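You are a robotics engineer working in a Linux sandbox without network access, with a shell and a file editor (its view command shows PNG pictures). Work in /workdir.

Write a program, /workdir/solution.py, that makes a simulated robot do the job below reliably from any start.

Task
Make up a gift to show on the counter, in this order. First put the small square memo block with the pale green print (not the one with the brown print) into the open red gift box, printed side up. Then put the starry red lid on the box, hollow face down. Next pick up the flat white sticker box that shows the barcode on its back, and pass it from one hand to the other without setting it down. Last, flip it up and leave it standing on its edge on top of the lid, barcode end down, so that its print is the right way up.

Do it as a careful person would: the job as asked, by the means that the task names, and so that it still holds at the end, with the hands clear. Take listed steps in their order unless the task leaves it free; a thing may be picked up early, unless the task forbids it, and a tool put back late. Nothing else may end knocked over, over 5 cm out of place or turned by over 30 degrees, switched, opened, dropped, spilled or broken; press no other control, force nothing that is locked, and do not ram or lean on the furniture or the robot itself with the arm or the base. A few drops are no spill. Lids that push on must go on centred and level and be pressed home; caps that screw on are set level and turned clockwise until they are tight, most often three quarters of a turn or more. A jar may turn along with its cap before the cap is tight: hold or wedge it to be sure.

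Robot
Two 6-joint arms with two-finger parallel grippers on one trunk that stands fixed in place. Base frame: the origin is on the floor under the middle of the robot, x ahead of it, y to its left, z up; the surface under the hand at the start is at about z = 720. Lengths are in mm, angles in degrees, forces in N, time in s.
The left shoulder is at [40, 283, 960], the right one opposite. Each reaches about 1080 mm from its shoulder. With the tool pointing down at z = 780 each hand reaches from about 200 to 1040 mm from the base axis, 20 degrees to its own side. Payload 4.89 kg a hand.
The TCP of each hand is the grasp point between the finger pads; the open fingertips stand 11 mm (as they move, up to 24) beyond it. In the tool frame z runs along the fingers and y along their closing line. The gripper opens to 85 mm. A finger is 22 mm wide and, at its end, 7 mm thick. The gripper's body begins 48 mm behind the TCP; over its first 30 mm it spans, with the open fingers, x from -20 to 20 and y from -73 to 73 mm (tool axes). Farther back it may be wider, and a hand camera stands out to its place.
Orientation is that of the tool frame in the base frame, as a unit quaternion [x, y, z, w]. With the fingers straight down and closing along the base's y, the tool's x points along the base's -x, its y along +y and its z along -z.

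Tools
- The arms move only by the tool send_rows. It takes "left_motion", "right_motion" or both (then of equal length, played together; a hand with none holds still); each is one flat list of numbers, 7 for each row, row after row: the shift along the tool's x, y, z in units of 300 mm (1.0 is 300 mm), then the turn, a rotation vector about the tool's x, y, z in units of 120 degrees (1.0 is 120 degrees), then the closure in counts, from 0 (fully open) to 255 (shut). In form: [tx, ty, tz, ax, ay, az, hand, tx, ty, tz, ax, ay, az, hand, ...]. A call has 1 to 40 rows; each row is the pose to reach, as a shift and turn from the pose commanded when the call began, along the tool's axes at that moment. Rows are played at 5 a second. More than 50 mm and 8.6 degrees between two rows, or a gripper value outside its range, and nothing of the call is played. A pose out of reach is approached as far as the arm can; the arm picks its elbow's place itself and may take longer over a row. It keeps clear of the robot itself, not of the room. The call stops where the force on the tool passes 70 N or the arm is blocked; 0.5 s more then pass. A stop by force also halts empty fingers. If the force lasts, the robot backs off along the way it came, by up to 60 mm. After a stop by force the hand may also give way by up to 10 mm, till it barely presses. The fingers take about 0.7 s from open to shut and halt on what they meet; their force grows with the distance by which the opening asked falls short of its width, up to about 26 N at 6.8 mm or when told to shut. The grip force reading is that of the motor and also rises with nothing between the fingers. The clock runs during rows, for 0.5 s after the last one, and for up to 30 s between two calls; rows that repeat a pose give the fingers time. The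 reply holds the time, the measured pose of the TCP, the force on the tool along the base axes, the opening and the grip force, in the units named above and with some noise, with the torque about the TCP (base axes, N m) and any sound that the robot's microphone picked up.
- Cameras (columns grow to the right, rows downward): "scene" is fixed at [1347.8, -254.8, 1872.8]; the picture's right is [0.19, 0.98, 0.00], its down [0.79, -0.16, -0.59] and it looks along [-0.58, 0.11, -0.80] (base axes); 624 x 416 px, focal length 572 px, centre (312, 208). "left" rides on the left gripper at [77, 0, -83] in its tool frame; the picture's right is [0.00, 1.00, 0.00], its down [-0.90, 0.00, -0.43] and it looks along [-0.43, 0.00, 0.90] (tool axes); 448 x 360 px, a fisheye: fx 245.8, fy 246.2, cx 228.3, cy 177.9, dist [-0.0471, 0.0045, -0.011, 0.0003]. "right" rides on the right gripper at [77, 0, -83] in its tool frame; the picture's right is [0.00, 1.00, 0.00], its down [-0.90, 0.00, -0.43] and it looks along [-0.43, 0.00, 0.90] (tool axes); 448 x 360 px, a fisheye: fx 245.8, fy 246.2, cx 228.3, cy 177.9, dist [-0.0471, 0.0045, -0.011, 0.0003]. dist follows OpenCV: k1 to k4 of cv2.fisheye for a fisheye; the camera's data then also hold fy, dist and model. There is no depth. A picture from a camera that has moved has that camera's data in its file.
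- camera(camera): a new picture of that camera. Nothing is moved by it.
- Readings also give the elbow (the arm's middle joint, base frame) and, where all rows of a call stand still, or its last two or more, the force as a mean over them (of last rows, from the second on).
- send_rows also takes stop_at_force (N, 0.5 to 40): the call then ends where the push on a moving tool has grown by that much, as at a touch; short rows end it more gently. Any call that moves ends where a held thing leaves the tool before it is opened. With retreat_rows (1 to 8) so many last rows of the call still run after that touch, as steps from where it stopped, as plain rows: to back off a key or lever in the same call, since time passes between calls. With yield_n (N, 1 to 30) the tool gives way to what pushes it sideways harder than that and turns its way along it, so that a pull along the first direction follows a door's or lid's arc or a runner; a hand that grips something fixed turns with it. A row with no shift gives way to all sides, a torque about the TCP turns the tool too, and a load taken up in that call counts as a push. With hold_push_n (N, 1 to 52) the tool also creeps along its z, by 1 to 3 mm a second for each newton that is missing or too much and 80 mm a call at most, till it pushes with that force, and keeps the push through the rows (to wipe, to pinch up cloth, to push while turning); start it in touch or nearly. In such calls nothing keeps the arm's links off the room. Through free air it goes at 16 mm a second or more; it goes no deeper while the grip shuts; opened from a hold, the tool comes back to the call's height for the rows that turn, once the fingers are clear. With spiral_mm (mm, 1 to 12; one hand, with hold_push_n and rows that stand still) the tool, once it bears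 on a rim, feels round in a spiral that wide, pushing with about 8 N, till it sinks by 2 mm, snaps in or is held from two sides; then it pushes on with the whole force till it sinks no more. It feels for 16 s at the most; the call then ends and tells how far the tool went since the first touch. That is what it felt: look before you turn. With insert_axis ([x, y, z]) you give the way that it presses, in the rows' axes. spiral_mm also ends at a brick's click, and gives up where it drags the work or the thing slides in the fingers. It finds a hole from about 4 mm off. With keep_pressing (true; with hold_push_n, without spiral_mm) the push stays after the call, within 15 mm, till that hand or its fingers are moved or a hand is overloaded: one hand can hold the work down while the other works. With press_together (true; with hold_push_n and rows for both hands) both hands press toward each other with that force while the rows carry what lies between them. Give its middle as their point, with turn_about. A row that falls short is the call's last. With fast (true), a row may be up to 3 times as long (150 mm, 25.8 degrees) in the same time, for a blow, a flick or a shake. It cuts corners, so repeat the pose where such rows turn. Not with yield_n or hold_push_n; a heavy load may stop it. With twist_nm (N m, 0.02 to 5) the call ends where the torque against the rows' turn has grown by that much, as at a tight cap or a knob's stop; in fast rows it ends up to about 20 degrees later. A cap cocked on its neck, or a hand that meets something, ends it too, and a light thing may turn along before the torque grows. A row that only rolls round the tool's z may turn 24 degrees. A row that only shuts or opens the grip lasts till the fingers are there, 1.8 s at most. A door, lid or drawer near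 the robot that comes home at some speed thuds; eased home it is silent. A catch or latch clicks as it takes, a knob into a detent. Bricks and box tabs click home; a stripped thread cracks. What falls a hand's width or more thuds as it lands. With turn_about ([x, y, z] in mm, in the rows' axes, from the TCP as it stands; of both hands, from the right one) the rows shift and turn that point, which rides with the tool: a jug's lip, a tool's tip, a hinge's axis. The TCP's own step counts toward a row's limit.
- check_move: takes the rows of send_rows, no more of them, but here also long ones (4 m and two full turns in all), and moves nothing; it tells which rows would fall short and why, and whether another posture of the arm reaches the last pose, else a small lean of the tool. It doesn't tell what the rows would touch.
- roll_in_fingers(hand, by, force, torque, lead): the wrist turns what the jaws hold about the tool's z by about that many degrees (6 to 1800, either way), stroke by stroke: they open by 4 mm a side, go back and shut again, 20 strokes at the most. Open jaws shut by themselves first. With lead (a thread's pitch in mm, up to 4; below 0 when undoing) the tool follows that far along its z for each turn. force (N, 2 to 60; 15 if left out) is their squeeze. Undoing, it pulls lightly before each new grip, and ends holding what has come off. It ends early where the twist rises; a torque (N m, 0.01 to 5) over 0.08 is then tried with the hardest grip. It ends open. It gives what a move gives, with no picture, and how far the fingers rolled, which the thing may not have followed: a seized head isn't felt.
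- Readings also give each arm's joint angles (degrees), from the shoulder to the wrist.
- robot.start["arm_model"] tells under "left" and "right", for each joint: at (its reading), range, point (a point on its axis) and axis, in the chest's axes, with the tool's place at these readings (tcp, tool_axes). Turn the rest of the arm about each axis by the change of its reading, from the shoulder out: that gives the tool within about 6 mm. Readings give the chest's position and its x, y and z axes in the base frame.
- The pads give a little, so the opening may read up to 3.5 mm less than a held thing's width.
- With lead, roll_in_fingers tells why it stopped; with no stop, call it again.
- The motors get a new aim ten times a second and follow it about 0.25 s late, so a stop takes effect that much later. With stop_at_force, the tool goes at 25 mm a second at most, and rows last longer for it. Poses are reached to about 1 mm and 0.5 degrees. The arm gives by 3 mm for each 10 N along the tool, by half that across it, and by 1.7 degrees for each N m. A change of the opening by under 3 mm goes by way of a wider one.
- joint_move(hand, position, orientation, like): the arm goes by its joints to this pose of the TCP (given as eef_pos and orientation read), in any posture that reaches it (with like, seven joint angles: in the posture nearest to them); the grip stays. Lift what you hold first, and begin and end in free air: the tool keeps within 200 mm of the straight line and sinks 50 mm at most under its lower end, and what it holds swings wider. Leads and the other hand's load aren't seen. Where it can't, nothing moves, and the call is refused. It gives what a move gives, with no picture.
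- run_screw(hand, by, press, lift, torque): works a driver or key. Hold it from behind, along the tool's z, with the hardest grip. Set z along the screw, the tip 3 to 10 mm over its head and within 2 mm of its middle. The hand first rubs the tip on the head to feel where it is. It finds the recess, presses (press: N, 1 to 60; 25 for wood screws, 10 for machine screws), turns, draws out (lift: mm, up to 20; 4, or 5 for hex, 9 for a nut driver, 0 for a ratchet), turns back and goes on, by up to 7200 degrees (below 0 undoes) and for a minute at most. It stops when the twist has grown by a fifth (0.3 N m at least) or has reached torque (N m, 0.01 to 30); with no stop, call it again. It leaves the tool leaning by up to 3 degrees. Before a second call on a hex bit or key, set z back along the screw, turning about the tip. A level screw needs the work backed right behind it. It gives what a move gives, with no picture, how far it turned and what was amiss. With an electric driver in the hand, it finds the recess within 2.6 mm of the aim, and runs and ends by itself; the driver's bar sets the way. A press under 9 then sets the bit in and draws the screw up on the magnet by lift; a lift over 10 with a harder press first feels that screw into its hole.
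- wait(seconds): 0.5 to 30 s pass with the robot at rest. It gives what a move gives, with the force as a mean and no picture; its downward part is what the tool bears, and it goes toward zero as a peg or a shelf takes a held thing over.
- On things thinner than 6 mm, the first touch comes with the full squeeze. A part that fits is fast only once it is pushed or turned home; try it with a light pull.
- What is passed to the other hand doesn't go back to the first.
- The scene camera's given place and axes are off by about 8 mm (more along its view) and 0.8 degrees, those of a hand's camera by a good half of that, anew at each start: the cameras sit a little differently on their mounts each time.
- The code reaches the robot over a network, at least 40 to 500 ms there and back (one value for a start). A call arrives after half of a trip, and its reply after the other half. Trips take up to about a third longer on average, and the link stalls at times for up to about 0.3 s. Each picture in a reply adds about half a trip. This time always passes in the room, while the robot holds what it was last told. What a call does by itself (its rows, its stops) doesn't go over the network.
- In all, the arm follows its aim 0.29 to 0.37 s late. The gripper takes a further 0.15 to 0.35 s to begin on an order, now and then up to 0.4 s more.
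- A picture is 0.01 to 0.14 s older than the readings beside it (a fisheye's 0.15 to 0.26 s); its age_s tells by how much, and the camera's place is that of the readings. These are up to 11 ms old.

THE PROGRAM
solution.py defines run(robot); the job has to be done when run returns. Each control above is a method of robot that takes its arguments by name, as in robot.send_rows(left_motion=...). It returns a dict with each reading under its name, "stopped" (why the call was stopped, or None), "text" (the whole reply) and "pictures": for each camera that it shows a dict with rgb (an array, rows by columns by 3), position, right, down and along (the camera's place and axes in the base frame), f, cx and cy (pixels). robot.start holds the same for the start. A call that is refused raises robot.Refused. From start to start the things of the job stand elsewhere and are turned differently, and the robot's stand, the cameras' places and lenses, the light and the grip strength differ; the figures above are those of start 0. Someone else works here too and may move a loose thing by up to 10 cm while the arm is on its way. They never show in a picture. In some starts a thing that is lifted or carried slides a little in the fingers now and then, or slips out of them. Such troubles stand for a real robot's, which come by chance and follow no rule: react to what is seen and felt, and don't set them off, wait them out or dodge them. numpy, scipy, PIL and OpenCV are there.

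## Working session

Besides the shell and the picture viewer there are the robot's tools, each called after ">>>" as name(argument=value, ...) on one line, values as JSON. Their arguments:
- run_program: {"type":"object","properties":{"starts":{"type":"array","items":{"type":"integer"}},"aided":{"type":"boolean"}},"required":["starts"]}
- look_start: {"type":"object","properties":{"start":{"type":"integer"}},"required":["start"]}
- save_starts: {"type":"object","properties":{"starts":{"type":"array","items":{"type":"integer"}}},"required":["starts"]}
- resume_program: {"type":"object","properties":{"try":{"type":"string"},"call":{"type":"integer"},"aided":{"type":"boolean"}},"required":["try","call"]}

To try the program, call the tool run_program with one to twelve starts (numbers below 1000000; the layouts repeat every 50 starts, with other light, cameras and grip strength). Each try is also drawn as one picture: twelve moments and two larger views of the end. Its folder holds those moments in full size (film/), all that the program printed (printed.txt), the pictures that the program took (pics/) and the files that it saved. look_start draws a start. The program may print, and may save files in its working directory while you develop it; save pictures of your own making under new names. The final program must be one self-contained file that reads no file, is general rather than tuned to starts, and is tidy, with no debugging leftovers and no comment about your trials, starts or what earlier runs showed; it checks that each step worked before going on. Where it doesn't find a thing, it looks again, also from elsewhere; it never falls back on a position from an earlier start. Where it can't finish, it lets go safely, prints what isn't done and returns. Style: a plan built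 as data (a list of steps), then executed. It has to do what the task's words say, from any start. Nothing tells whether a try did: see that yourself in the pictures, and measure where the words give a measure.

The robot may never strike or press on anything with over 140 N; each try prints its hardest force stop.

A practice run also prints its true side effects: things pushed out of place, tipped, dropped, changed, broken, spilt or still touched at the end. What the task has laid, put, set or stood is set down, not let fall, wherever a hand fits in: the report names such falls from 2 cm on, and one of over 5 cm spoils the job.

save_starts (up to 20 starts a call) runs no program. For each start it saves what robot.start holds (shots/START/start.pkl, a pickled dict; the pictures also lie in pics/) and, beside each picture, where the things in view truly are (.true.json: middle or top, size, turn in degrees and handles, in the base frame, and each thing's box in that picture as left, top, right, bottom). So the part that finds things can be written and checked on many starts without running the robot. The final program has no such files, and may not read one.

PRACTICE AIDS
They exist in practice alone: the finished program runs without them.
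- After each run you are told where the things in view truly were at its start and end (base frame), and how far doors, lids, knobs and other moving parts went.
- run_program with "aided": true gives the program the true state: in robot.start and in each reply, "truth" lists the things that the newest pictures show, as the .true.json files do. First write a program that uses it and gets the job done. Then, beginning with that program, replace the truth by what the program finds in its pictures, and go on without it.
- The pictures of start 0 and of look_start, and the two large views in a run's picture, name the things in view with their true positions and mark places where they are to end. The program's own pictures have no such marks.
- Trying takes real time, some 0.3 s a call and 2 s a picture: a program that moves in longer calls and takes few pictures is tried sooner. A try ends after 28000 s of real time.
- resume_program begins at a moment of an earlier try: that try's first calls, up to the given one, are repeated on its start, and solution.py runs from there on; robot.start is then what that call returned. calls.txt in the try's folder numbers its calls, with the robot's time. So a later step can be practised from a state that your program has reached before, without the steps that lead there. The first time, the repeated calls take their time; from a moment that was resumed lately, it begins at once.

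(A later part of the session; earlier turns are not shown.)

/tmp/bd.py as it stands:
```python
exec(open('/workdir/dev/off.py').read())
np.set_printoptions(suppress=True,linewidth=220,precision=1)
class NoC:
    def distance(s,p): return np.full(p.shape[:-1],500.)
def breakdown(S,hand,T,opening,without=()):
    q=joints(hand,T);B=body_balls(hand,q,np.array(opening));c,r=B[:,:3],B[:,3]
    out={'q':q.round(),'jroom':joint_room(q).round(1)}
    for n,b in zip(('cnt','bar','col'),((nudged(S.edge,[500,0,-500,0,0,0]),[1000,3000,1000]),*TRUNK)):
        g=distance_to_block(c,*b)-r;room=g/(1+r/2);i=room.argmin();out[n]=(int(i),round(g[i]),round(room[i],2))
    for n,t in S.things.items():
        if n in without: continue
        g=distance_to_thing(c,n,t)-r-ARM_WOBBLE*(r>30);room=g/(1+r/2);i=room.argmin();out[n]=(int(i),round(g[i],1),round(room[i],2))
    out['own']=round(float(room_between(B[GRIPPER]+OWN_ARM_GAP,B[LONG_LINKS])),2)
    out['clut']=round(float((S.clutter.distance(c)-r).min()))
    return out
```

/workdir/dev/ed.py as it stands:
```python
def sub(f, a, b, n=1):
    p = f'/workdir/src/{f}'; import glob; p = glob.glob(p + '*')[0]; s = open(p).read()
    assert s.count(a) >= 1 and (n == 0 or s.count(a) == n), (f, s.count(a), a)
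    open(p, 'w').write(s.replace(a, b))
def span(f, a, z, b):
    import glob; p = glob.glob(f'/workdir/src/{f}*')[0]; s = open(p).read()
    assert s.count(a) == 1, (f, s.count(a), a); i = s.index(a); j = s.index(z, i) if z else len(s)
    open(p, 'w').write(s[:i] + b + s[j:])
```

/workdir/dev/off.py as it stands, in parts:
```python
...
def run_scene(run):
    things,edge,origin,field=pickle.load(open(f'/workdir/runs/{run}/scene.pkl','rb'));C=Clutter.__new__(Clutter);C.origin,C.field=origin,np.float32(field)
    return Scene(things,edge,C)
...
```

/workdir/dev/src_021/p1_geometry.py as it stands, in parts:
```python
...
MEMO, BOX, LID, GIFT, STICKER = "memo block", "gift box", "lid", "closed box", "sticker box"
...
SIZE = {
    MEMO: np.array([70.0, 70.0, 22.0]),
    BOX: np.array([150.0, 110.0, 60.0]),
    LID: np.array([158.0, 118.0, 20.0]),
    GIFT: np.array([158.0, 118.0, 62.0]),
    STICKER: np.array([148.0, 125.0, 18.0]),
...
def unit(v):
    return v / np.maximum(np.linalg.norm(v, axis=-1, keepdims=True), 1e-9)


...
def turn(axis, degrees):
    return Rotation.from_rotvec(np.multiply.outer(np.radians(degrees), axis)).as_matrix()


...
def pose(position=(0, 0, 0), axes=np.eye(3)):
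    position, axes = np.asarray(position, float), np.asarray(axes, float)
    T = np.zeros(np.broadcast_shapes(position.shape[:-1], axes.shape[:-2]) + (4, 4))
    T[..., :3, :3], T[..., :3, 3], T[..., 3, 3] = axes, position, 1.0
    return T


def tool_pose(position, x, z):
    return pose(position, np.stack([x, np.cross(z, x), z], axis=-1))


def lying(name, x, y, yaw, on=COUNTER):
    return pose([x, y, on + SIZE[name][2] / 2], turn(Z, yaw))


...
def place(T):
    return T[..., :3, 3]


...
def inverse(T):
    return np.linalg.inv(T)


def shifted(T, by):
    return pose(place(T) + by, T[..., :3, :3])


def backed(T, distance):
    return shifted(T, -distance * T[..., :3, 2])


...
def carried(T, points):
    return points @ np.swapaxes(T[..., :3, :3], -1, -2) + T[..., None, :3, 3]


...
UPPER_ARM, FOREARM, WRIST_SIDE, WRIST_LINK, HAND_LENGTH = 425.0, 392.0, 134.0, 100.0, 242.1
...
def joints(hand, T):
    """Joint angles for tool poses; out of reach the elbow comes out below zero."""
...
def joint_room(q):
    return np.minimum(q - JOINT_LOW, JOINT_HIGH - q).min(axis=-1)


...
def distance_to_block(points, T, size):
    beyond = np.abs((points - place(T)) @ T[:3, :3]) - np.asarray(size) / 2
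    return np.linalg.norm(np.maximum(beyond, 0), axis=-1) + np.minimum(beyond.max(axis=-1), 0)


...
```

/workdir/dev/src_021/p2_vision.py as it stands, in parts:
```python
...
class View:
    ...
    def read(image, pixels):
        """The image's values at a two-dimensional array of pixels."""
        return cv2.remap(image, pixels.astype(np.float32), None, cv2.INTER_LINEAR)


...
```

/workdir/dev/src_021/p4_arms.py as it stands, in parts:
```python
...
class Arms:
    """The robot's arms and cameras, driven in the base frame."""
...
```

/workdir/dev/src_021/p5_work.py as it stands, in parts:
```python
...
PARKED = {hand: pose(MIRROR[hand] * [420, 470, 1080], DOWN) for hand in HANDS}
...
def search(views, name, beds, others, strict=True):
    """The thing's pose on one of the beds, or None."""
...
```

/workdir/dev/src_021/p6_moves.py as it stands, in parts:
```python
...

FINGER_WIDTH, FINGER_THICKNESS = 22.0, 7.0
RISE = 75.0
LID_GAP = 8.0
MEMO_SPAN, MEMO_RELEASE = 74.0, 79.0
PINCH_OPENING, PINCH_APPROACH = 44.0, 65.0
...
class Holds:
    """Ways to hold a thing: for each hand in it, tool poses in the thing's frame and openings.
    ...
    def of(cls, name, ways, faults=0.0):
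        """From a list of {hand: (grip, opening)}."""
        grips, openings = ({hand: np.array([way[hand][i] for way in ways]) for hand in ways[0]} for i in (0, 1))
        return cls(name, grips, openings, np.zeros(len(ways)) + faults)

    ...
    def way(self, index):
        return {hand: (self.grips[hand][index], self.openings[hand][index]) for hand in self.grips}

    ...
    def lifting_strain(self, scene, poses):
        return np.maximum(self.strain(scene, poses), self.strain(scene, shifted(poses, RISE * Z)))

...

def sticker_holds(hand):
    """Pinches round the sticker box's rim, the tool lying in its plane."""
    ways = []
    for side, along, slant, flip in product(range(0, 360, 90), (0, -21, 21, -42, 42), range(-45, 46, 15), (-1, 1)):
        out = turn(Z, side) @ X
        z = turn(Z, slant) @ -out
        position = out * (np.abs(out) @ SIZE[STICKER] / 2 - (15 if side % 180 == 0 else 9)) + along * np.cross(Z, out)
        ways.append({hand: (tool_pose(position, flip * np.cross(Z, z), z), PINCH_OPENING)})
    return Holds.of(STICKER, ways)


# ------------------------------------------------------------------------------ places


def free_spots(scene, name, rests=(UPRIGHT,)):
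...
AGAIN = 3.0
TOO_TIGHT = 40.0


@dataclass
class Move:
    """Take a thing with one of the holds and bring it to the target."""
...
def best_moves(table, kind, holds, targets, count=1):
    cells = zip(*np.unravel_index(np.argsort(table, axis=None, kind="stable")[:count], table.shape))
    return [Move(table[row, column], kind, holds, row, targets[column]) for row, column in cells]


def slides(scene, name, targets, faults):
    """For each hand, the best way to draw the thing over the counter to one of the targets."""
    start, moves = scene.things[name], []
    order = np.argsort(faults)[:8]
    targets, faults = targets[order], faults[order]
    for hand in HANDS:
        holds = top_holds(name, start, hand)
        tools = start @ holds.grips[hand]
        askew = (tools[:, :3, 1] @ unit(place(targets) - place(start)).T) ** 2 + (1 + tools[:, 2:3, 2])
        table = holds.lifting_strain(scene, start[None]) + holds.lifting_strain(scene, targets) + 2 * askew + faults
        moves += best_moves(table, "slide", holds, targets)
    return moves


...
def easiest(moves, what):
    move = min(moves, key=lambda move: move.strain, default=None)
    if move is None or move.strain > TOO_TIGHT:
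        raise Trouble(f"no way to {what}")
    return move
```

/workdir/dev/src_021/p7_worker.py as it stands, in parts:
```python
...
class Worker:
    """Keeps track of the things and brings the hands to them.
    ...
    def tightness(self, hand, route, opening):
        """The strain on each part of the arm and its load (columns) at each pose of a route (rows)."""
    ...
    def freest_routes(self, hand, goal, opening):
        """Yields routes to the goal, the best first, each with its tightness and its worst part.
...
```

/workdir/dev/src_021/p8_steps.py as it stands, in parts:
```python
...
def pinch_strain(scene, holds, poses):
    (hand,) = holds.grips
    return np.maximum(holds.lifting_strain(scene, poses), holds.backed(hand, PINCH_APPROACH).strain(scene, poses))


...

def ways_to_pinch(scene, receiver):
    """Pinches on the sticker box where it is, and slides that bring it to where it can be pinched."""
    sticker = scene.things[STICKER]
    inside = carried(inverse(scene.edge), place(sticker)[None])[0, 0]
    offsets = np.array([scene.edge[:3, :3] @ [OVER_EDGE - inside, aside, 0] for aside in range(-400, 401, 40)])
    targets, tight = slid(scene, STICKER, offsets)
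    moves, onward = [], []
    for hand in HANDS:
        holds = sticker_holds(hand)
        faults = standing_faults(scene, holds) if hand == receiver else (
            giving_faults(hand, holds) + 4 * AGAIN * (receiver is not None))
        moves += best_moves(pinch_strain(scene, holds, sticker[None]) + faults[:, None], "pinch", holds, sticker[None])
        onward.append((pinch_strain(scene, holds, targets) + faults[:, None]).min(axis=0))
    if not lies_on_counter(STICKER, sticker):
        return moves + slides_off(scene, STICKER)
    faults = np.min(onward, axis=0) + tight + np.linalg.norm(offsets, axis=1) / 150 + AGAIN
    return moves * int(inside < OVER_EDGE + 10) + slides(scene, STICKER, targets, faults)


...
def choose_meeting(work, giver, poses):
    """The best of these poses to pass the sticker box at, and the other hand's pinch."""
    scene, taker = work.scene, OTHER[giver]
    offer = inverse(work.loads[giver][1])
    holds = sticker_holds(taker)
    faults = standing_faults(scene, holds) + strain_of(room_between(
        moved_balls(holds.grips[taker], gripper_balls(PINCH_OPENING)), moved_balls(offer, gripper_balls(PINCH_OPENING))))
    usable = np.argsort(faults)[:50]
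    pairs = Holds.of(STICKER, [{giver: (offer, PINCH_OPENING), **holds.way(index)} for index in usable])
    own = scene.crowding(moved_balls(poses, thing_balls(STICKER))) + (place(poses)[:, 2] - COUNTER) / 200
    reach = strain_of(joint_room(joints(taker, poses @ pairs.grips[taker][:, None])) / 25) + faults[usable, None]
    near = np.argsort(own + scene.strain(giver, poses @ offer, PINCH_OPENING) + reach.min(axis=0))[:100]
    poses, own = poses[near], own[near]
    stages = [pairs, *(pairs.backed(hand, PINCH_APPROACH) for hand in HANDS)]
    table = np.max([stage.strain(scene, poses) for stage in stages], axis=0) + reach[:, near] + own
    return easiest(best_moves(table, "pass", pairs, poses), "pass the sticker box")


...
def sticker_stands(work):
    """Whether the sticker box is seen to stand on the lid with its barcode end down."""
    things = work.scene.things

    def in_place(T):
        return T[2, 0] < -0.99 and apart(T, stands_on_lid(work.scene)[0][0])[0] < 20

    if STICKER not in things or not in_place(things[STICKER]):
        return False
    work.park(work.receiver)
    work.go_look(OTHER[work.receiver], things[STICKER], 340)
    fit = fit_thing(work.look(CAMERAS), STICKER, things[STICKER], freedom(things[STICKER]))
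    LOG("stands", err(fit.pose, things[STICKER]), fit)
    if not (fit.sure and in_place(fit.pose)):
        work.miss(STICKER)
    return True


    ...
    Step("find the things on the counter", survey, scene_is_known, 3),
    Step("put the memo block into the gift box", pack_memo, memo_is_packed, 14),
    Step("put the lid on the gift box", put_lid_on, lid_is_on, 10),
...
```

```bash
cd /workdir && cat > /tmp/sl.py <<'E'
import re,glob,numpy as np
for d in sorted(glob.glob('runs/0[12]*_start*/log.txt')):
    L=open(d).read().split('\n');loc=[]
    for l in L:
        m=re.search(r'locate  (.*?) \[.*-> True \[\[([-\d., ]+)\] h([-\d.]+)',l)
        if m: loc.append((m[1],np.array(eval(m[2])),float(m[3])))
        m=re.search(r' slide  Move\([\d.]+,slide,(.*?),\{\'(\w+)\': \(\'\[\[.*?\] h([-\d.]+) z(\[.*?\])\]\', [\d.]+\)\},\[\[([-\d., ]+)\]',l)
        if m and len(loc)>1 and loc[-1][0]==loc[-2][0]==m[1]:
            a,b,t=loc[-2][1],loc[-1][1],np.array(eval(m[5]));w=t-a;u=w/np.linalg.norm(w)
            print(d[5:-8],m[1][:4],m[2][0],'h',m[3],m[4],'way',w[:2].round(),'follow %.2f'%((b-a)@u/np.linalg.norm(w)),'err',(b-t)[:2].round(1),'rot %.1f'%(loc[-1][2]-loc[-2][2]))
E
python /tmp/sl.py
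```

```text
011_start6 stic l h -45.0 [0.0, 0.0, -1.0] way [-88.  80.] follow 0.94 err [ 4.9 -5. ] rot -1.3
011_start6 stic l h 180.0 [0.0, 0.0, -1.0] way [-7.  2.] follow 1.09 err [-0.7 -0.2] rot 0.2
013_start6 stic l h -60.0 [0.0, 0.0, -1.0] way [-60. 120.] follow 1.00 err [ 0.6 -0.2] rot -0.2
014_start0 stic l h -60.0 [0.0, 0.0, -1.0] way [-61.  80.] follow 1.02 err [-0.8  2. ] rot -0.5
014_start15 stic l h -75.0 [0.0, 0.0, -1.0] way [-59. 159.] follow 0.97 err [-3.7 -7.2] rot -10.8
014_start2 stic l h -30.0 [0.0, 0.0, -1.0] way [-59.  40.] follow 1.01 err [-0.4  1.2] rot 0.4
014_start3 lid r h -165.0 [0.25, 0.07, -0.97] way [-69. -41.] follow 0.98 err [ 1.5 -0.1] rot -0.1
014_start3 stic l h -30.0 [0.0, 0.0, -1.0] way [-59.  40.] follow 0.96 err [ 2.5 -2. ] rot -0.3
015_start1 stic l h -60.0 [0.0, 0.0, -1.0] way [-60.  79.] follow 1.02 err [-0.9  1.6] rot -1.1
015_start10 lid r h 180.0 [0.0, 0.0, -1.0] way [-40.  70.] follow 1.00 err [0.4 0.1] rot 0.0
015_start3 lid r h -165.0 [0.25, 0.07, -0.97] way [-69. -41.] follow 0.98 err [1.8 0.2] rot 0.0
015_start3 stic l h -30.0 [0.0, 0.0, -1.0] way [-59.  39.] follow 1.01 err [-0.5  0.1] rot 0.2
015_start4 stic l h -60.0 [0.0, 0.0, -1.0] way [-59.  80.] follow 0.99 err [-0.1 -0.9] rot -1.1
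015_start5 stic l h 120.0 [0.0, 0.0, -1.0] way [-61.  81.] follow 1.04 err [-3.   2.7] rot -1.2
015_start7 stic l h -60.0 [0.0, 0.0, -1.0] way [-61.  79.] follow 0.98 err [-1. -3.] rot -7.1
015_start8 stic l h -30.0 [0.0, 0.0, -1.0] way [-59.  40.] follow 0.97 err [ 1.8 -0.7] rot -0.2
015_start9 lid r h 105.0 [0.0, 0.0, -1.0] way [  0. 130.] follow 0.99 err [ 0.6 -1. ] rot -0.3
015_start9 stic l h 135.0 [0.0, 0.0, -1.0] way [-66.  80.] follow 1.01 err [-0.3  0.5] rot -0.2
016_start11 stic r h -75.0 [-0.07, 0.25, -0.97] way [-59. 159.] follow 0.57 err [ 18.2 -72. ] rot -7.5
016_start11 stic r h -90.0 [0.0, 0.0, -1.0] way [-18. -80.] follow 1.03 err [-0.5 -2.5] rot 0.5
016_start12 stic l h -60.0 [0.0, 0.0, -1.0] way [-59.  80.] follow 0.97 err [ 1.9 -2.9] rot -2.2
016_start13 lid r h -135.0 [0.0, 0.0, -1.0] way [-69.  40.] follow 0.99 err [ 0.5 -0.9] rot -0.3
016_start13 stic l h -75.0 [0.0, 0.0, -1.0] way [-61. 159.] follow 1.02 err [-2.6  2.4] rot -2.5
016_start14 memo r h 135.0 [0.35, -0.35, -0.87] way [-70.  40.] follow 0.97 err [ 1.7 -1.5] rot 0.4
016_start14 stic l h -75.0 [0.0, 0.0, -1.0] way [-59. 160.] follow 1.01 err [0.  1.1] rot -0.5
016_start16 stic r h 105.0 [-0.07, 0.25, -0.97] way [-18.  43.] follow 0.00 err [ 18.5 -43.2] rot 0.0
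016_start16 stic r h -90.0 [0.0, 0.0, -1.0] way [ -19. -121.] follow 1.04 err [-1.1 -4.6] rot 0.5
016_start17 stic l h -60.0 [0.0, 0.0, -1.0] way [-60.  80.] follow 0.98 err [ 1.9 -0.9] rot -0.6
016_start18 stic l h -60.0 [0.0, 0.0, -1.0] way [-59.  79.] follow 1.01 err [-1.8 -0.4] rot -2.0
016_start19 stic l h -75.0 [-0.07, 0.25, -0.97] way [-32.  88.] follow 0.00 err [ 31.5 -88.4] rot 0.0
016_start19 stic r h -105.0 [0.0, 0.0, -1.0] way [-32. -81.] follow 1.02 err [-0.7 -1.4] rot 0.3
019_start11 stic r h -60.0 [0.0, 0.0, -1.0] way [-59. 119.] follow 1.02 err [-1.6  2.8] rot -0.8
019_start13 lid r h -135.0 [0.0, 0.0, -1.0] way [-69.  40.] follow 1.01 err [-0.5  0.9] rot -0.2
019_start13 stic r h 120.0 [0.0, 0.0, -1.0] way [-62. 120.] follow 1.00 err [-1.  -0.2] rot -2.8
019_start16 stic r h -60.0 [0.0, 0.0, -1.0] way [-59. 119.] follow 1.01 err [-2.2  0. ] rot -0.4
019_start19 stic r h -60.0 [0.0, 0.0, -1.0] way [-61. 120.] follow 1.02 err [-1.3  1.8] rot -0.5
019_start20 stic l h 150.0 [0.0, 0.0, -1.0] way [-61.  40.] follow 0.97 err [ 1.9 -0.7] rot -1.4
019_start21 lid r h -75.0 [0.0, 0.0, -1.0] way [-69.  39.] follow 1.02 err [-1.6  0.8] rot -0.2
019_start21 stic r h 150.0 [0.0, 0.0, -1.0] way [-62.  40.] follow 1.00 err [0.7 0.6] rot -0.2
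019_start22 stic r h 150.0 [0.0, 0.0, -1.0] way [-61.  39.] follow 0.99 err [0.8 0.3] rot -0.2
021_start11 stic r h -60.0 [0.0, 0.0, -1.0] way [-58. 120.] follow 1.05 err [-6.4  4.1] rot 8.8
021_start22 stic r h -30.0 [0.0, 0.0, -1.0] way [-59.  40.] follow 1.01 err [-0.7  0.8] rot -0.1
021_start23 stic l h 180.0 [0.0, 0.0, -1.0] way [-62.  -0.] follow 0.97 err [2.  0.3] rot 0.1
021_start24 stic r h -60.0 [0.0, 0.0, -1.0] way [-59. 120.] follow 1.01 err [-0.2  0.7] rot -1.1
021_start25 stic l h 150.0 [0.0, 0.0, -1.0] way [-61.  40.] follow 1.00 err [0.4 0.1] rot 1.1
021_start26 stic r h -60.0 [0.0, 0.0, -1.0] way [-60. 120.] follow 1.03 err [-2.2  4.1] rot 0.2
021_start27 stic r h -45.0 [0.0, 0.0, -1.0] way [-64.  79.] follow 1.04 err [-2.5  2.8] rot -3.3
021_start27 stic l h -90.0 [0.0, 0.26, -0.97] way [ 2. 80.] follow 0.52 err [  2.7 -38.1] rot 0.7
021_start27 stic l h -90.0 [0.0, 0.26, -0.97] way [-3. 40.] follow 0.56 err [  2.4 -17.3] rot 0.0
021_start27 stic l h -90.0 [0.0, 0.26, -0.97] way [-3. 40.] follow 0.51 err [  2.5 -19.4] rot -0.1
021_start28 stic r h -30.0 [0.0, 0.0, -1.0] way [-60.  40.] follow 1.01 err [-0.6  0. ] rot -1.2
021_start29 memo l h 150.0 [0.43, -0.25, -0.87] way [-35.  20.] follow 0.90 err [ 3.9 -1.3] rot -0.1
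021_start29 stic l h 180.0 [0.0, 0.0, -1.0] way [-61.   0.] follow 0.97 err [1.8 0.2] rot 0.3
```

```bash
cd /workdir && export OMP_NUM_THREADS=1 OPENBLAS_NUM_THREADS=1 && cat > /tmp/t2.py <<'E'
exec(open('/tmp/bd.py').read())
def LOG(*a): print(*a)
class Rob:
    class Refused(Exception): pass
    start={}
def case(run,st,gift,grip_p,grip_z,target):
    S=run_scene(run);S.things={GIFT:lying(GIFT,*gift)}
    H=sticker_holds('left');G=H.grips['left']
    for i in np.flatnonzero((np.linalg.norm(place(G)-grip_p,axis=1)<1)&(np.linalg.norm(G[:,:3,2]-grip_z,axis=1)<.05)):
        g=G[i];T0=shifted(lying(STICKER,*st),50*Z)@g;T1=pose(target[:3],turn(Z,target[3]))@g
        print(i,joints('left',T0),joints('left',T1))
        if joint_room(joints('left',T0))<0: continue
        W=Worker(Rob);W.scene=S;tools={'left':T0,'right':PARKED['right']}
        Arms.tool=lambda a,h:tools[h];Arms.opening=lambda a,h:18. if h=='left' else 85.
        W.loads['left']=STICKER,inverse(g)
        route,t,worst=next(W.freest_routes('left',T1,18.));M=W.tightness('left',route,18.)
        for k in range(0,len(route),4): print(k,place(route[k]),joints('left',route[k]),M[k].argmax(),M[k].max().round(1))
case('021_start11',(525.2,303.7,9),(669.5,-95.5,116),(-42,53.5,0),(.26,-.97,0),(750,50,930,60))
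case('021_start27',(528,396.6,-2.5),(600,-33.6,-175),(-59,42,0),(.71,-.71,0),(748,2,930,30.5))
E
python /tmp/t2.py 2>&1 | sed 's/np.float64//g;s/array//g'; grep "^#33[0234] " runs/021_start11/rows.txt | grep -o "q\[[^]]*\]" | paste - -
```

```text
134 [-47.9  43.2 131.9  85.1  23.9 -90. ] [ 23.7  55.8 104.5 250.3  98.7  90. ]
0 [475.3 350.  779. ] [-47.9  43.2 131.9  85.1  23.9 -90. ] 0 0.3
4 [475.3 350.  836. ] [-47.9  32.9 133.3  76.2  23.9 -90. ] 0 0.3
8 [475.3 350.  908.1] [-47.9  20.4 132.9  63.3  23.9 -90. ] 109 0.8
12 [475.3 350.  980.3] [-47.9   9.6 130.1  49.7  23.9 -90. ] 37 1.0
16 [ 475.3  350.  1052.4] [-47.9   1.2 125.2  36.4  23.9 -90. ] 67 0.4
20 [ 472.9  333.7 1057. ] [-43.4   0.3 121.6  43.3  28.7 -78.6] 66 0.3
24 [ 477.4  317.2 1018.1] [-36.2   2.6 119.5  61.8  36.2 -60.4] 37 4.5
28 [497.7 309.  981.4] [-28.9   5.  117.5  80.3  43.8 -42.2] 36 10.2
32 [536.  302.2 955.7] [-21.6   7.4 115.4  98.9  51.4 -23.9] 35 11.3
36 [596.  285.8 949.1] [-13.5  10.1 113.1 119.7  59.9  -3.4] 36 0.5
40 [653.9 256.7 968.3] [ -6.2  12.5 111.  138.3  67.5  14.8] 0 0.0
44 [ 702.5  212.  1011.4] [  1.   14.8 108.9 156.8  75.   33. ] 0 0.0
48 [ 725.3  170.4 1057. ] [  6.5  16.6 107.4 170.7  80.7  46.7] 0 0.0
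52 [ 731.7  125.9 1110.3] [ 11.9  18.4 105.8 184.6  86.4  60.4] 0 0.0
56 [ 719.6   82.7 1166.8] [ 17.3  20.2 104.2 198.5  92.1  74.1] 0 0.0
60 [ 695.6   51.3 1212.7] [ 21.9  21.7 102.9 210.1  96.8  85.4] 0 0.0
64 [ 682.7   40.4 1199.6] [ 23.7  24.8 104.1 218.9  98.7  90. ] 0 0.0
68 [ 682.7   40.4 1127.5] [ 23.7  31.8 106.8 228.5  98.7  90. ] 0 0.0
72 [ 682.7   40.4 1055.3] [ 23.7  39.9 107.6 237.5  98.7  90. ] 0 0.0
76 [682.7  40.4 983.2] [ 23.7  48.9 106.5 245.4  98.7  90. ] 0 0.0
80 [682.7  40.4 930. ] [ 23.7  55.8 104.5 250.3  98.7  90. ] 61 0.0
135 [-47.9  43.2 131.9  85.1  23.9  90. ] [ 23.7  55.8 104.5 250.3  98.7 -90. ]
0 [475.3 350.  779. ] [-47.9  43.2 131.9  85.1  23.9  90. ] 39 0.6
4 [475.3 350.  836. ] [-47.9  32.9 133.3  76.2  23.9  90. ] 39 2.5
8 [475.3 350.  908.1] [-47.9  20.4 132.9  63.3  23.9  90. ] 39 6.7
12 [475.3 350.  976.5] [-47.9  10.1 130.3  50.4  23.9  90. ] 39 12.8
16 [ 475.3  350.  1048.6] [-47.9   1.6 125.5  37.1  23.9  90. ] 39 4.5
20 [ 474.1  342.9 1070.6] [-46.1  -0.6 122.4  36.3  25.8  85.4] 0 0.0
24 [ 472.8  331.1 1052.3] [-42.5   0.6 121.4  45.6  29.6  76.3] 66 0.4
28 [ 473.5  324.1 1037.8] [-39.8   1.5 120.6  52.5  32.5  69.5] 67 0.8
32 [ 476.1  318.7 1023. ] [-37.1   2.3 119.8  59.5  35.3  62.7] 67 3.0
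36 [ 482.9  313.4 1003.6] [-33.4   3.5 118.8  68.8  39.1  53.5] 67 6.9
40 [490.9 310.6 989.9] [-30.7   4.4 118.   75.7  41.9  46.7] 67 8.8
44 [501.5 308.2 977.4] [-28.    5.3 117.2  82.7  44.8  39.9] 37 11.1
48 [519.6 305.1 963.5] [-24.4   6.5 116.2  91.9  48.5  30.8] 37 20.0
52 [536.  302.2 955.7] [-21.6   7.4 115.4  98.9  51.4  23.9] 37 18.4
56 [554.5 298.2 950.4] [-18.9   8.3 114.6 105.8  54.2  17.1] 37 9.3
60 [581.7 290.8 948.1] [-15.3   9.5 113.6 115.1  58.    8. ] 36 2.4
64 [603.3 283.1 950.1] [-12.6  10.4 112.8 122.   60.8   1.1] 36 0.0
68 [632.5 269.5 958.2] [ -8.9  11.6 111.8 131.3  64.6  -8. ] 0 0.0
72 [653.9 256.7 968.3] [ -6.2  12.5 111.  138.3  67.5 -14.8] 0 0.0
76 [680.2 236.1 987. ] [ -2.6  13.7 109.9 147.5  71.3 -23.9] 0 0.0
80 [ 702.5  212.  1011.4] [  1.   14.8 108.9 156.8  75.  -33. ] 0 0.0
84 [ 719.4  184.8 1040.8] [  4.7  16.  107.9 166.1  78.8 -42.2] 0 0.0
88 [ 729.4  155.7 1074.1] [  8.3  17.2 106.8 175.3  82.6 -51.3] 0 0.0
92 [ 731.7  125.9 1110.3] [ 11.9  18.4 105.8 184.6  86.4 -60.4] 0 0.0
96 [ 725.7   96.7 1147.9] [ 15.5  19.6 104.8 193.9  90.2 -69.5] 0 0.0
100 [ 706.6   63.2 1194.7] [ 20.1  21.1 103.5 205.4  94.9 -80.9] 0 0.0
104 [ 682.7   40.4 1214.8] [ 23.7  23.5 103.3 216.8  98.7 -90. ] 0 0.0
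108 [ 682.7   40.4 1142.7] [ 23.7  30.2 106.3 226.6  98.7 -90. ] 0 0.0
112 [ 682.7   40.4 1070.5] [ 23.7  38.1 107.6 235.7  98.7 -90. ] 0 0.0
116 [682.7  40.4 998.4] [ 23.7  46.9 106.9 243.8  98.7 -90. ] 0 0.0
120 [682.7  40.4 933.8] [ 23.7  55.3 104.7 250.   98.7 -90. ] 61 0.0
182 [-63.8  43.  137.2  90.2  21.3 -90. ] [ 27.7  56.6 101.5 248.1 103.2  90. ]
0 [470.9 441.1 779. ] [-63.8  43.  137.2  90.2  21.3 -90. ] 0 1.6
4 [464.4 444.8 817.1] [-63.3  26.7 143.  104.7  26.8 -71.3] 109 1.2
8 [456.1 449.5 866.6] [-60.5   7.2 143.9 108.4  35.8 -56.7] 109 1.7
12 [447.7 454.3 916.2] [-55.8  -7.5 139.8 106.   46.2 -47.3] 109 2.3
16 [439.3 459.  965.7] [-49.3 -16.1 133.3 102.8  58.  -40.4] 109 2.9
20 [ 431.6  463.4 1011.4] [-42.  -20.  126.4 100.1  70.1 -35.5] 109 3.2
24 [ 423.2  468.2 1060.9] [-33.1 -21.1 118.9  96.6  84.3 -31.1] 109 5.7
28 [ 434.9  431.1 1066.7] [-28.4 -22.3 119.6  99.1  81.7 -23.1] 109 2.1
32 [ 458.4  369.9 1045.8] [-25.9 -24.  127.3 110.6  69.5 -11.1] 0 0.0
36 [ 481.9  308.8 1024.9] [-21.3 -22.8 136.7 131.8  59.6   5.8] 0 0.0
40 [ 507.6  242.  1002.2] [-12.6 -10.8 145.7 172.1  55.5  31.7] 0 0.0
44 [531.1 180.9 981.3] [ -0.8  11.8 146.4 215.6  62.5  57.2] 0 0.1
48 [554.5 119.7 960.4] [ 12.9  32.3 138.  243.7  78.4  76.1] 0 0.0
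52 [578.   58.6 939.5] [ 25.6  47.4 123.4 255.9  97.5  87.1] 0 0.0
56 [625.1  21.4 930. ] [ 29.2  54.5 109.6 254.1 104.7  90. ] 0 0.0
60 [675.8   8.2 930. ] [ 27.7  56.6 101.5 248.1 103.2  90. ] 61 0.3
183 [-63.8  43.  137.2  90.2  21.3  90. ] [ 27.7  56.6 101.5 248.1 103.2 -90. ]
0 [470.9 441.1 779. ] [-63.8  43.  137.2  90.2  21.3  90. ] 0 1.6
4 [470.9 441.1 836. ] [-63.8  31.5 138.8  80.3  21.3  90. ] 109 3.7
8 [470.9 441.1 904.3] [-63.8  18.1 138.4  66.5  21.3  90. ] 109 8.8
12 [470.9 441.1 976.5] [-63.8   5.9 135.5  51.4  21.3  90. ] 103 10.0
16 [ 470.9  441.1 1048.6] [-63.8  -3.4 130.3  37.   21.3  90. ] 103 1.9
20 [ 471.2  431.1 1071.9] [-61.5  -5.6 126.9  35.9  23.4  85.4] 0 0.4
24 [ 471.7  417.5 1060.1] [-58.1  -4.4 125.8  42.8  26.5  78.6] 0 0.0
28 [ 473.3  402.7 1042.5] [-53.4  -2.8 124.4  52.   30.7  69.5] 29 0.7
32 [ 476.   393.8 1028.6] [-49.9  -1.7 123.3  59.   33.8  62.7] 29 2.8
36 [ 480.5  386.9 1014.5] [-46.5  -0.5 122.2  65.9  36.9  55.8] 29 4.3
40 [ 487.1  381.4 1000.8] [-43.    0.6 121.2  72.8  40.   49. ] 27 5.6
44 [496.4 377.1 987.9] [-39.5   1.8 120.1  79.8  43.1  42.2] 35 7.2
48 [512.9 372.1 972.9] [-34.9   3.4 118.7  89.   47.2  33. ] 37 17.7
52 [528.6 368.1 963.9] [-31.4   4.5 117.6  95.9  50.3  26.2] 37 21.1
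56 [546.8 363.3 957.3] [-27.9   5.7 116.5 102.8  53.4  19.4] 37 16.6
60 [567.3 357.  953.6] [-24.5   6.8 115.5 109.8  56.6  12.5] 35 10.9
64 [597.3 345.4 953.5] [-19.8   8.4 114.  119.   60.7   3.4] 35 3.1
68 [620.9 333.6 957.5] [-16.4   9.5 113.  125.9  63.8  -3.4] 30 0.1
72 [644.5 318.8 965. ] [-12.9  10.7 111.9 132.9  66.9 -10.3] 0 0.0
76 [674.7 294.3 980.5] [ -8.3  12.3 110.5 142.1  71.  -19.4] 0 0.0
80 [695.1 272.3 996.1] [ -4.8  13.4 109.4 149.   74.2 -26.2] 0 0.0
84 [ 717.8  238.6 1021.7] [ -0.1  15.  108.  158.3  78.3 -35.3] 0 0.0
88 [ 733.7  200.8 1052.2] [  4.5  16.5 106.6 167.5  82.4 -44.4] 0 0.0
92 [ 741.1  160.3 1086.2] [  9.1  18.1 105.1 176.7  86.6 -53.5] 0 0.0
96 [ 739.1  119.  1122.6] [ 13.8  19.6 103.7 186.   90.7 -62.7] 0 0.0
100 [ 722.9   68.9 1169. ] [ 19.5  21.6 101.9 197.5  95.9 -74.1] 0 0.0
104 [ 691.9   24.  1213.5] [ 25.3  23.5 100.1 209.1 101.1 -85.4] 0 0.0
108 [ 675.8    8.2 1195.8] [ 27.7  27.  101.2 218.3 103.2 -90. ] 0 0.0
112 [ 675.8    8.2 1123.7] [ 27.7  33.8 103.8 227.6 103.2 -90. ] 0 0.0
116 [ 675.8    8.2 1051.5] [ 27.7  41.7 104.5 236.2 103.2 -90. ] 0 0.0
120 [675.8   8.2 983.2] [ 27.7  49.9 103.5 243.4 103.2 -90. ] 0 0.0
124 [675.8   8.2 930. ] [ 27.7  56.6 101.5 248.1 103.2 -90. ] 61 0.3
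q[-47.9, 43.5, 0.0, 131.7, 85.2, 23.9, -89.6]	q[-29.1, -21.7, 0.0, 116.0, 94.5, 90.3, -29.0]
q[-26.8, 5.6, 0.0, 116.8, 85.3, 45.9, -36.6]	q[-29.1, -21.7, 0.0, 116.0, 94.5, 90.3, -29.0]
q[23.9, 37.1, 0.0, 107.5, 234.7, 98.9, 89.9]	q[-29.1, -21.7, 0.0, 116.0, 94.5, 90.3, -29.0]
q[23.7, 55.6, 0.0, 104.6, 250.2, 98.8, 89.9]	q[-29.1, -21.7, 0.0, 116.0, 94.5, 90.3, -29.0]
```

```bash
cd /workdir && cat > /tmp/e1.py <<'E'
exec(open('/workdir/dev/ed.py').read())
span('p6','def sticker_holds(hand):','# ------------------------------------------------------------------------------ places','''def sticker_holds(hand):
    """Pinches round the sticker box's rim, the tool lying in its plane."""
    ways, slants = [], (0, 15, 30, 38, 45, 52, 59)
    for side, along, slant, flip in product(range(0, 360, 90), range(-42, 43, 21), np.union1d(slants, np.negative(slants)), (-1, 1)):
        out = turn(Z, side) @ X
        z = turn(Z, slant) @ -out
        position = out * (np.abs(out) @ SIZE[STICKER] / 2 - (15 if side % 180 == 0 else 9)) + along * np.cross(Z, out)
        grip = tool_pose(position, flip * np.cross(Z, z), z)
        if distance_to_block(carried(grip, PALM), pose(), SIZE[STICKER]).min() > 4:
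            ways.append({hand: (grip, PINCH_OPENING)})
    return Holds.of(STICKER, ways)


''')
sub('p6','''FINGER_WIDTH, FINGER_THICKNESS = 22.0, 7.0
''','''FINGER_WIDTH, FINGER_THICKNESS = 22.0, 7.0
PALM = np.array([(x, 0, -48.0) for x in (-20, 0, 20)])
''')
sub('p6','''        askew = (tools[:, :3, 1] @ unit(place(targets) - place(start)).T) ** 2 + (1 + tools[:, 2:3, 2])
        table = holds.lifting_strain(scene, start[None]) + holds.lifting_strain(scene, targets) + 2 * askew + faults
''','''        askew = 2 * (tools[:, :3, 1] @ unit(place(targets) - place(start)).T) ** 2
        leaning = LEAN_FAULT.get(name, 2) * (1 + tools[:, 2:3, 2])
        table = holds.lifting_strain(scene, start[None]) + holds.lifting_strain(scene, targets) + askew + leaning + faults
''')
sub('p6','''TOO_TIGHT = 40.0

''','''TOO_TIGHT = 40.0
# Fingertips that lean have too little grip to draw the sticker box along.
LEAN_FAULT = {STICKER: 150}

''')
sub('p8','''def ways_to_pinch(scene, receiver):''','''def taking_strain(scene, holds, poses):
    """The strain of pinching the sticker box where it lies, more so where the wrist has to rise beside something."""
    (grips,) = holds.grips.values()
    wrists = place(backed(poses @ grips[:, None], HAND_LENGTH)) + 150 * Z
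    return pinch_strain(scene, holds, poses) + 5 * np.maximum(1 - scene.clutter.distance(wrists) / 250, 0)


def ways_to_pinch(scene, receiver):''')
sub('p8','''best_moves(pinch_strain(scene, holds, sticker[None]) + faults''','''best_moves(taking_strain(scene, holds, sticker[None]) + faults''')
sub('p8','''onward.append((pinch_strain(scene, holds, targets)''','''onward.append((taking_strain(scene, holds, targets)''')
sub('p8','''    if not (fit.sure and in_place(fit.pose)):''','''    if fit.support < 0.55 or not in_place(fit.pose):''')
sub('p8','memo_is_packed, 14)','memo_is_packed, 24)')
E
python /tmp/e1.py && export OMP_NUM_THREADS=1 OPENBLAS_NUM_THREADS=1 && cat > /tmp/t3.py <<'E'
exec(open('/tmp/bd.py').read())
print(len(sticker_holds('left').faults))
for run,gift in (('021_start27',(600,-33.6,-175)),('021_start11',(669.5,-95.5,116))):
  S=run_scene(run);S.things={GIFT:lying(GIFT,*gift)};e=place(S.edge)[0]
  y0=230 if '27' in run else 180
  S.things[STICKER]=lying(STICKER,590,y0,0);t=time.time();m=easiest(ways_to_pinch(S,None),'');print(run,m.kind,m.strain,place(m.target),time.time()-t);y=place(m.target)[1]
  for dx in (-6,0,5):
    out=[]
    for h in (-20,-10,-4,0,4,10,20):
      S.things[STICKER]=lying(STICKER,place(m.target)[0]+dx,y,h);k=easiest(ways_to_pinch(S,None),'');(hand,(g,_)),=k.holds.way(k.index).items()
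      out.append(f"{h}:{k.kind}{hand[0]}{k.strain:.1f}"+(f"({place(g)[0]:.0f},{place(g)[1]:.0f},{np.degrees(np.arctan2(g[1,2],g[0,2])):.0f})" if k.kind=='pinch' else str((place(k.target)-place(S.things[STICKER]))[:2].round())))
    print(dx,' '.join(out))
E
python /tmp/t3.py
```

```text
440
021_start27 slide 4.0491712832960305 [526.3 309.4 729. ] 2.7397470474243164
-6 -20:pinchr1.3(-42,-54,75) -10:pinchr0.1(-42,-54,60) -4:pinchr0.1(-42,-54,52) 0:pinchr0.1(-59,-42,52) 4:pinchr0.1(-59,-42,45) 10:pinchr0.1(-59,-42,38) 20:pinchr0.8(-59,-42,30)
0 -20:pinchl4.2(-59,21,-45) -10:pinchr0.1(-59,-42,59) -4:pinchr0.1(-59,-42,52) 0:pinchr0.3(-59,-42,52) 4:pinchr0.1(-59,-42,45) 10:pinchr0.1(-59,-42,38) 20:pinchr1.8(-59,0,30)
5 -20:slidel6.0[ -5. -40.] -10:pinchr0.0(-59,-42,59) -4:pinchr0.0(-59,-42,52) 0:pinchr0.4(-59,-42,45) 4:pinchr0.3(-59,-42,45) 10:pinchr1.0(-59,-21,38) 20:pinchr2.6(-59,21,30)
021_start11 slide 4.378184349585342 [531. 300. 729.] 3.129242181777954
-6 -20:pinchr1.8(-42,-54,75) -10:pinchr0.2(-59,-42,59) -4:pinchr0.2(-42,-54,52) 0:pinchr0.3(-59,-42,52) 4:pinchr0.2(-59,-42,45) 10:pinchr0.3(-59,-42,38) 20:pinchr1.1(-59,-21,30)
0 -20:pinchl5.6(-59,21,-45) -10:pinchr0.0(-59,-42,59) -4:pinchr0.1(-59,-42,52) 0:pinchr0.5(-59,-42,52) 4:pinchr0.2(-59,-42,45) 10:pinchr0.2(-59,-42,38) 20:pinchr2.0(-59,0,30)
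5 -20:slider7.8[-5. 40.] -10:pinchr0.0(-59,-42,59) -4:pinchr0.0(-59,-42,52) 0:pinchr0.1(-59,-42,45) 4:pinchr0.4(-59,-42,45) 10:pinchr1.1(-59,-21,38) 20:pinchr2.7(-59,21,30)
```

```bash
cd /workdir && python - <<'E'
exec(open('/workdir/dev/ed.py').read())
sub('p8','usable = np.argsort(faults)[:50]','usable = np.argsort(faults)[:70]')
E
export OMP_NUM_THREADS=1 OPENBLAS_NUM_THREADS=1; FROM=1 timeout 570 python dev/mock.py 0:16
```

```text
0 OK e558 t103 cpu23 jnt11 clut11 cnt42 own61 thg90 link51 hand5 | sti-slidel:3.5 sti-pinchr:0.0 sti-pass:1.1 sti-pass:1.1
1 OK e560 t101 cpu21 jnt11 clut11 cnt42 own56 thg102 link64 hand5 | sti-slidel:3.5 sti-pinchr:0.0 sti-pass:1.1 sti-pass:1.1
2 OK e610 t104 cpu19 jnt11 clut22 cnt32 own56 thg103 link59 hand12 | sti-slidel:3.4 sti-pinchr:0.0 sti-pass:1.0 sti-pass:1.0
3 OK e610 t93 cpu19 jnt11 clut22 cnt32 own63 thg102 link68 hand27 | sti-slidel:3.4 sti-pinchr:0.0 sti-pass:1.0 sti-pass:1.0
4 OK e560 t92 cpu22 jnt11 clut72 cnt45 own76 thg94 link65 hand5 | sti-slider:3.5 sti-pinchr:0.0 sti-pass:1.1 sti-pass:1.1
5 OK e610 t92 cpu19 jnt11 clut15 cnt32 own70 thg71 link64 hand27 | sti-slidel:3.5 sti-pinchr:0.0 sti-pass:1.0 sti-pass:1.0
6 OK e510 t102 cpu23 jnt10 clut21 cnt32 own82 thg41 link48 hand5 | sti-slidel:3.9 sti-pinchr:0.4 [router0.5/6] sti-pass:1.1 sti-pass:1.1
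7 OK e558 t96 cpu21 jnt10 clut62 cnt45 own60 thg60 link56 hand5 | sti-slider:3.5 sti-pinchr:0.0 sti-pass:1.1 sti-pass:1.1
8 OK e560 t94 cpu20 jnt12 clut22 cnt43 own76 thg61 link57 hand5 | sti-slidel:3.4 sti-pinchr:0.0 sti-pass:1.1 sti-pass:1.1
9 OK e558 t95 cpu22 jnt11 clut6 cnt42 own66 thg39 link65 hand5 | sti-slider:3.5 sti-pinchr:0.0 sti-pass:1.1 sti-pass:1.1
10 OK e610 t96 cpu19 jnt11 clut71 cnt32 own70 thg103 link68 hand27 | sti-slider:3.5 sti-pinchr:0.0 sti-pass:1.0 sti-pass:1.0
11 OK e510 t103 cpu22 jnt10 clut25 cnt31 own77 thg82 link80 hand5 | sti-slider:4.3 sti-pinchr:0.4 [router0.5/6] sti-pass:1.1 sti-pass:1.1
12 OK e560 t94 cpu22 jnt11 clut72 cnt42 own56 thg102 link64 hand5 | sti-slider:3.5 sti-pinchr:0.0 sti-pass:1.1 sti-pass:1.1
13 OK e558 t99 cpu23 jnt10 clut50 cnt43 own73 thg102 link35 hand5 | sti-slider:3.8 sti-pinchr:0.1 sti-pass:1.1 sti-pass:1.1
14 OK e610 t96 cpu21 jnt11 clut64 cnt29 own70 thg95 link104 hand23 | sti-slider:3.5 sti-pinchr:0.0 sti-pass:1.2 sti-pass:1.2 [routel0.1/3]
15 OK e510 t113 cpu29 jnt11 clut5 cnt31 own53 thg101 link53 hand5 | sti-slider:4.1 sti-pinchr:0.4 [router0.5/6] sti-pass:1.1 sti-pass:1.1
```

```bash
cd /workdir && export OMP_NUM_THREADS=1 OPENBLAS_NUM_THREADS=1; V=1 FROM=1 python dev/mock.py 4 6 3 2>&1 | sed 's/np.float64//g;s/array//g' | cut -c1-330; grep -h "easiest pass" runs/021_start*/log.txt | cut -c40-260 | awk 'NR%2==0'
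```

```text
take the sticker box 3.49 slide {'right': (([ 0.,  0., 28.]), ([ 0.,  0., -1.]), ([-0.9,  0.5,  0. ]))} [581.  270.1 729. ] 0.03282909952396827
take the sticker box 0.0 pinch {'right': (([-59., -42.,   0.]), ([0.8, 0.6, 0. ]), ([ 0.6, -0.8, -0. ]))} [581.  270.1 729. ] 0.03282909952396827
pass the sticker box 1.05 pass {'right': (([-59., -42.,  -0.]), ([ 0.8,  0.6, -0. ]), ([ 0.6, -0.8, -0. ])), 'left': (([-59.,   0.,   0.]), ([ 1. , -0.3,  0. ]), ([ 0.3,  1. , -0. ]))} [800. -50. 930.] -15.000000000000002
pass the sticker box 1.05 pass {'right': (([-59., -42.,  -0.]), ([ 0.8,  0.6, -0. ]), ([ 0.6, -0.8, -0. ])), 'left': (([-59.,   0.,   0.]), ([ 1. , -0.3,  0. ]), ([ 0.3,  1. , -0. ]))} [800. -50. 930.] -15.000000000000002
4 OK e560 t92 cpu27 jnt11 clut72 cnt45 own76 thg94 link65 hand5 | sti-slider:3.5 sti-pinchr:0.0 sti-pass:1.1 sti-pass:1.1
take the sticker box 3.93 slide {'left': (([ 0.,  0., 28.]), ([ 0.,  0., -1.]), ([-0.9,  0.5,  0. ]))} [531.  320.3 729. ] -0.005435189067691985
take the sticker box 0.44 pinch {'right': (([-59., -42.,   0.]), ([0.7, 0.7, 0. ]), ([ 0.7, -0.7, -0. ]))} [531.  320.3 729. ] -0.005435189067691985
pass the sticker box 1.08 pass {'right': (([-59., -42.,  -0.]), ([ 0.7,  0.7, -0. ]), ([ 0.7, -0.7, -0. ])), 'left': (([-59.,   0.,   0.]), ([ 1. , -0.3,  0. ]), ([ 0.3,  1. , -0. ]))} [750.   0. 930.] -15.000000000000002
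pass the sticker box 1.08 pass {'right': (([-59., -42.,  -0.]), ([ 0.7,  0.7, -0. ]), ([ 0.7, -0.7, -0. ])), 'left': (([-59.,   0.,   0.]), ([ 1. , -0.3,  0. ]), ([ 0.3,  1. , -0. ]))} [750.   0. 930.] -14.999999999999998
6 OK e510 t102 cpu29 jnt10 clut21 cnt32 own82 thg41 link48 hand5 | sti-slidel:3.9 sti-pinchr:0.4 [router0.5/6] sti-pass:1.1 sti-pass:1.1
take the sticker box 3.4 slide {'left': (([ 0.,  0., 28.]), ([ 0.,  0., -1.]), ([-1.,  0.,  0.]))} [631.  279.4 729. ] 0.03729542764959164
take the sticker box 0.0 pinch {'right': (([-59., -42.,   0.]), ([0.9, 0.5, 0. ]), ([ 0.5, -0.9, -0. ]))} [631.  279.4 729. ] 0.03729542764959164
pass the sticker box 1.0 pass {'right': (([-59., -42.,  -0.]), ([ 0.9,  0.5, -0. ]), ([ 0.5, -0.9, -0. ])), 'left': (([-59.,  21.,   0.]), ([ 1. , -0.3,  0. ]), ([ 0.3,  1. , -0. ]))} [790.   0. 880.] 0.0
pass the sticker box 1.0 pass {'right': (([-59., -42.,  -0.]), ([ 0.9,  0.5, -0. ]), ([ 0.5, -0.9, -0. ])), 'left': (([-59.,  21.,   0.]), ([ 1. , -0.3,  0. ]), ([ 0.3,  1. , -0. ]))} [790.  -0. 880.] -6.238735063199921e-16
3 OK e610 t93 cpu24 jnt11 clut22 cnt32 own63 thg102 link68 hand27 | sti-slidel:3.4 sti-pinchr:0.0 sti-pass:1.0 sti-pass:1.0
ker box -> Move(1.08,pass,sticker box,{'left': ('[[-50.1, 58.8, 0.2] h-152.9 z[0.46, -0.89, 0.0]]', 44.0), 'right': ('[[-59.0, 0.0, 0.0] h-90.0 z[1.0, -0.0, 0.0]]', 44.0)},[[760.1, 38.6, 930.4] h48.0 z[-0.0, -0.01, 1.0]])
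er box -> Move(1.05,pass,sticker box,{'right': ('[[-58.1, -41.9, 0.7] h-45.0 z[0.71, 0.71, 0.0]]', 44.0), 'left': ('[[-59.0, 0.0, 0.0] h75.0 z[0.97, -0.26, 0.0]]', 44.0)},[[799.4, -49.7, 930.2] h-15.1 z[0.01, 0.01, 1.0]])
er box -> Move(1.06,pass,sticker box,{'right': ('[[-57.6, -41.4, -0.1] h-45.0 z[0.71, 0.71, -0.01]]', 44.0), 'left': ('[[-59.0, 0.0, 0.0] h75.0 z[0.97, -0.26, 0.0]]', 44.0)},[[799.3, 100.9, 930.7] h15.0 z[-0.01, -0.0, 1.0
er box -> Move(1.04,pass,sticker box,{'right': ('[[-59.3, -42.4, 1.0] h-44.8 z[0.7, 0.71, 0.0]]', 44.0), 'left': ('[[-59.0, 0.0, 0.0] h75.0 z[0.97, -0.26, 0.0]]', 44.0)},[[748.5, -2.0, 928.7] h-0.1 z[-0.0, 0.01, 1.0]])
er box -> Move(1.06,pass,sticker box,{'right': ('[[-59.2, -42.2, -0.2] h-44.9 z[0.71, 0.71, 0.0]]', 44.0), 'left': ('[[-59.0, 0.0, 0.0] h75.0 z[0.97, -0.26, 0.0]]', 44.0)},[[749.4, 0.9, 929.7] h-30.1 z[-0.0, -0.0, 1.0]])
er box -> Move(1.05,pass,sticker box,{'right': ('[[-58.0, -41.3, -0.1] h-45.1 z[0.71, 0.71, 0.0]]', 44.0), 'left': ('[[-59.0, 0.0, 0.0] h75.0 z[0.97, -0.26, 0.0]]', 44.0)},[[799.7, 97.8, 930.3] h14.7 z[-0.0, 0.0, 1.0]])
ker box -> Move(1.19,pass,sticker box,{'left': ('[[-58.8, 42.3, 0.0] h-134.2 z[0.72, -0.7, -0.0]]', 44.0), 'right': ('[[-59.0, -21.0, 0.0] h-75.0 z[0.97, 0.26, 0.0]]', 44.0)},[[747.8, 0.6, 930.5] h29.5 z[-0.0, -0.0, 1.0]]
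ker box -> Move(1.05,pass,sticker box,{'right': ('[[-59.2, -42.2, -0.0] h-44.4 z[0.7, 0.71, 0.0]]', 44.0), 'left': ('[[-59.0, 0.0, 0.0] h75.0 z[0.97, -0.26, 0.0]]', 44.0)},[[801.7, 0.7, 930.2] h-30.4 z[0.0, 0.0, 1.0]])
er box -> Move(0.96,pass,sticker box,{'right': ('[[-57.1, -44.1, 0.6] h-60.0 z[0.87, 0.5, -0.0]]', 44.0), 'left': ('[[-59.0, 21.0, 0.0] h75.0 z[0.97, -0.26, 0.0]]', 44.0)},[[789.1, 0.9, 878.4] h0.2 z[0.0, 0.0, 1.0]])
```

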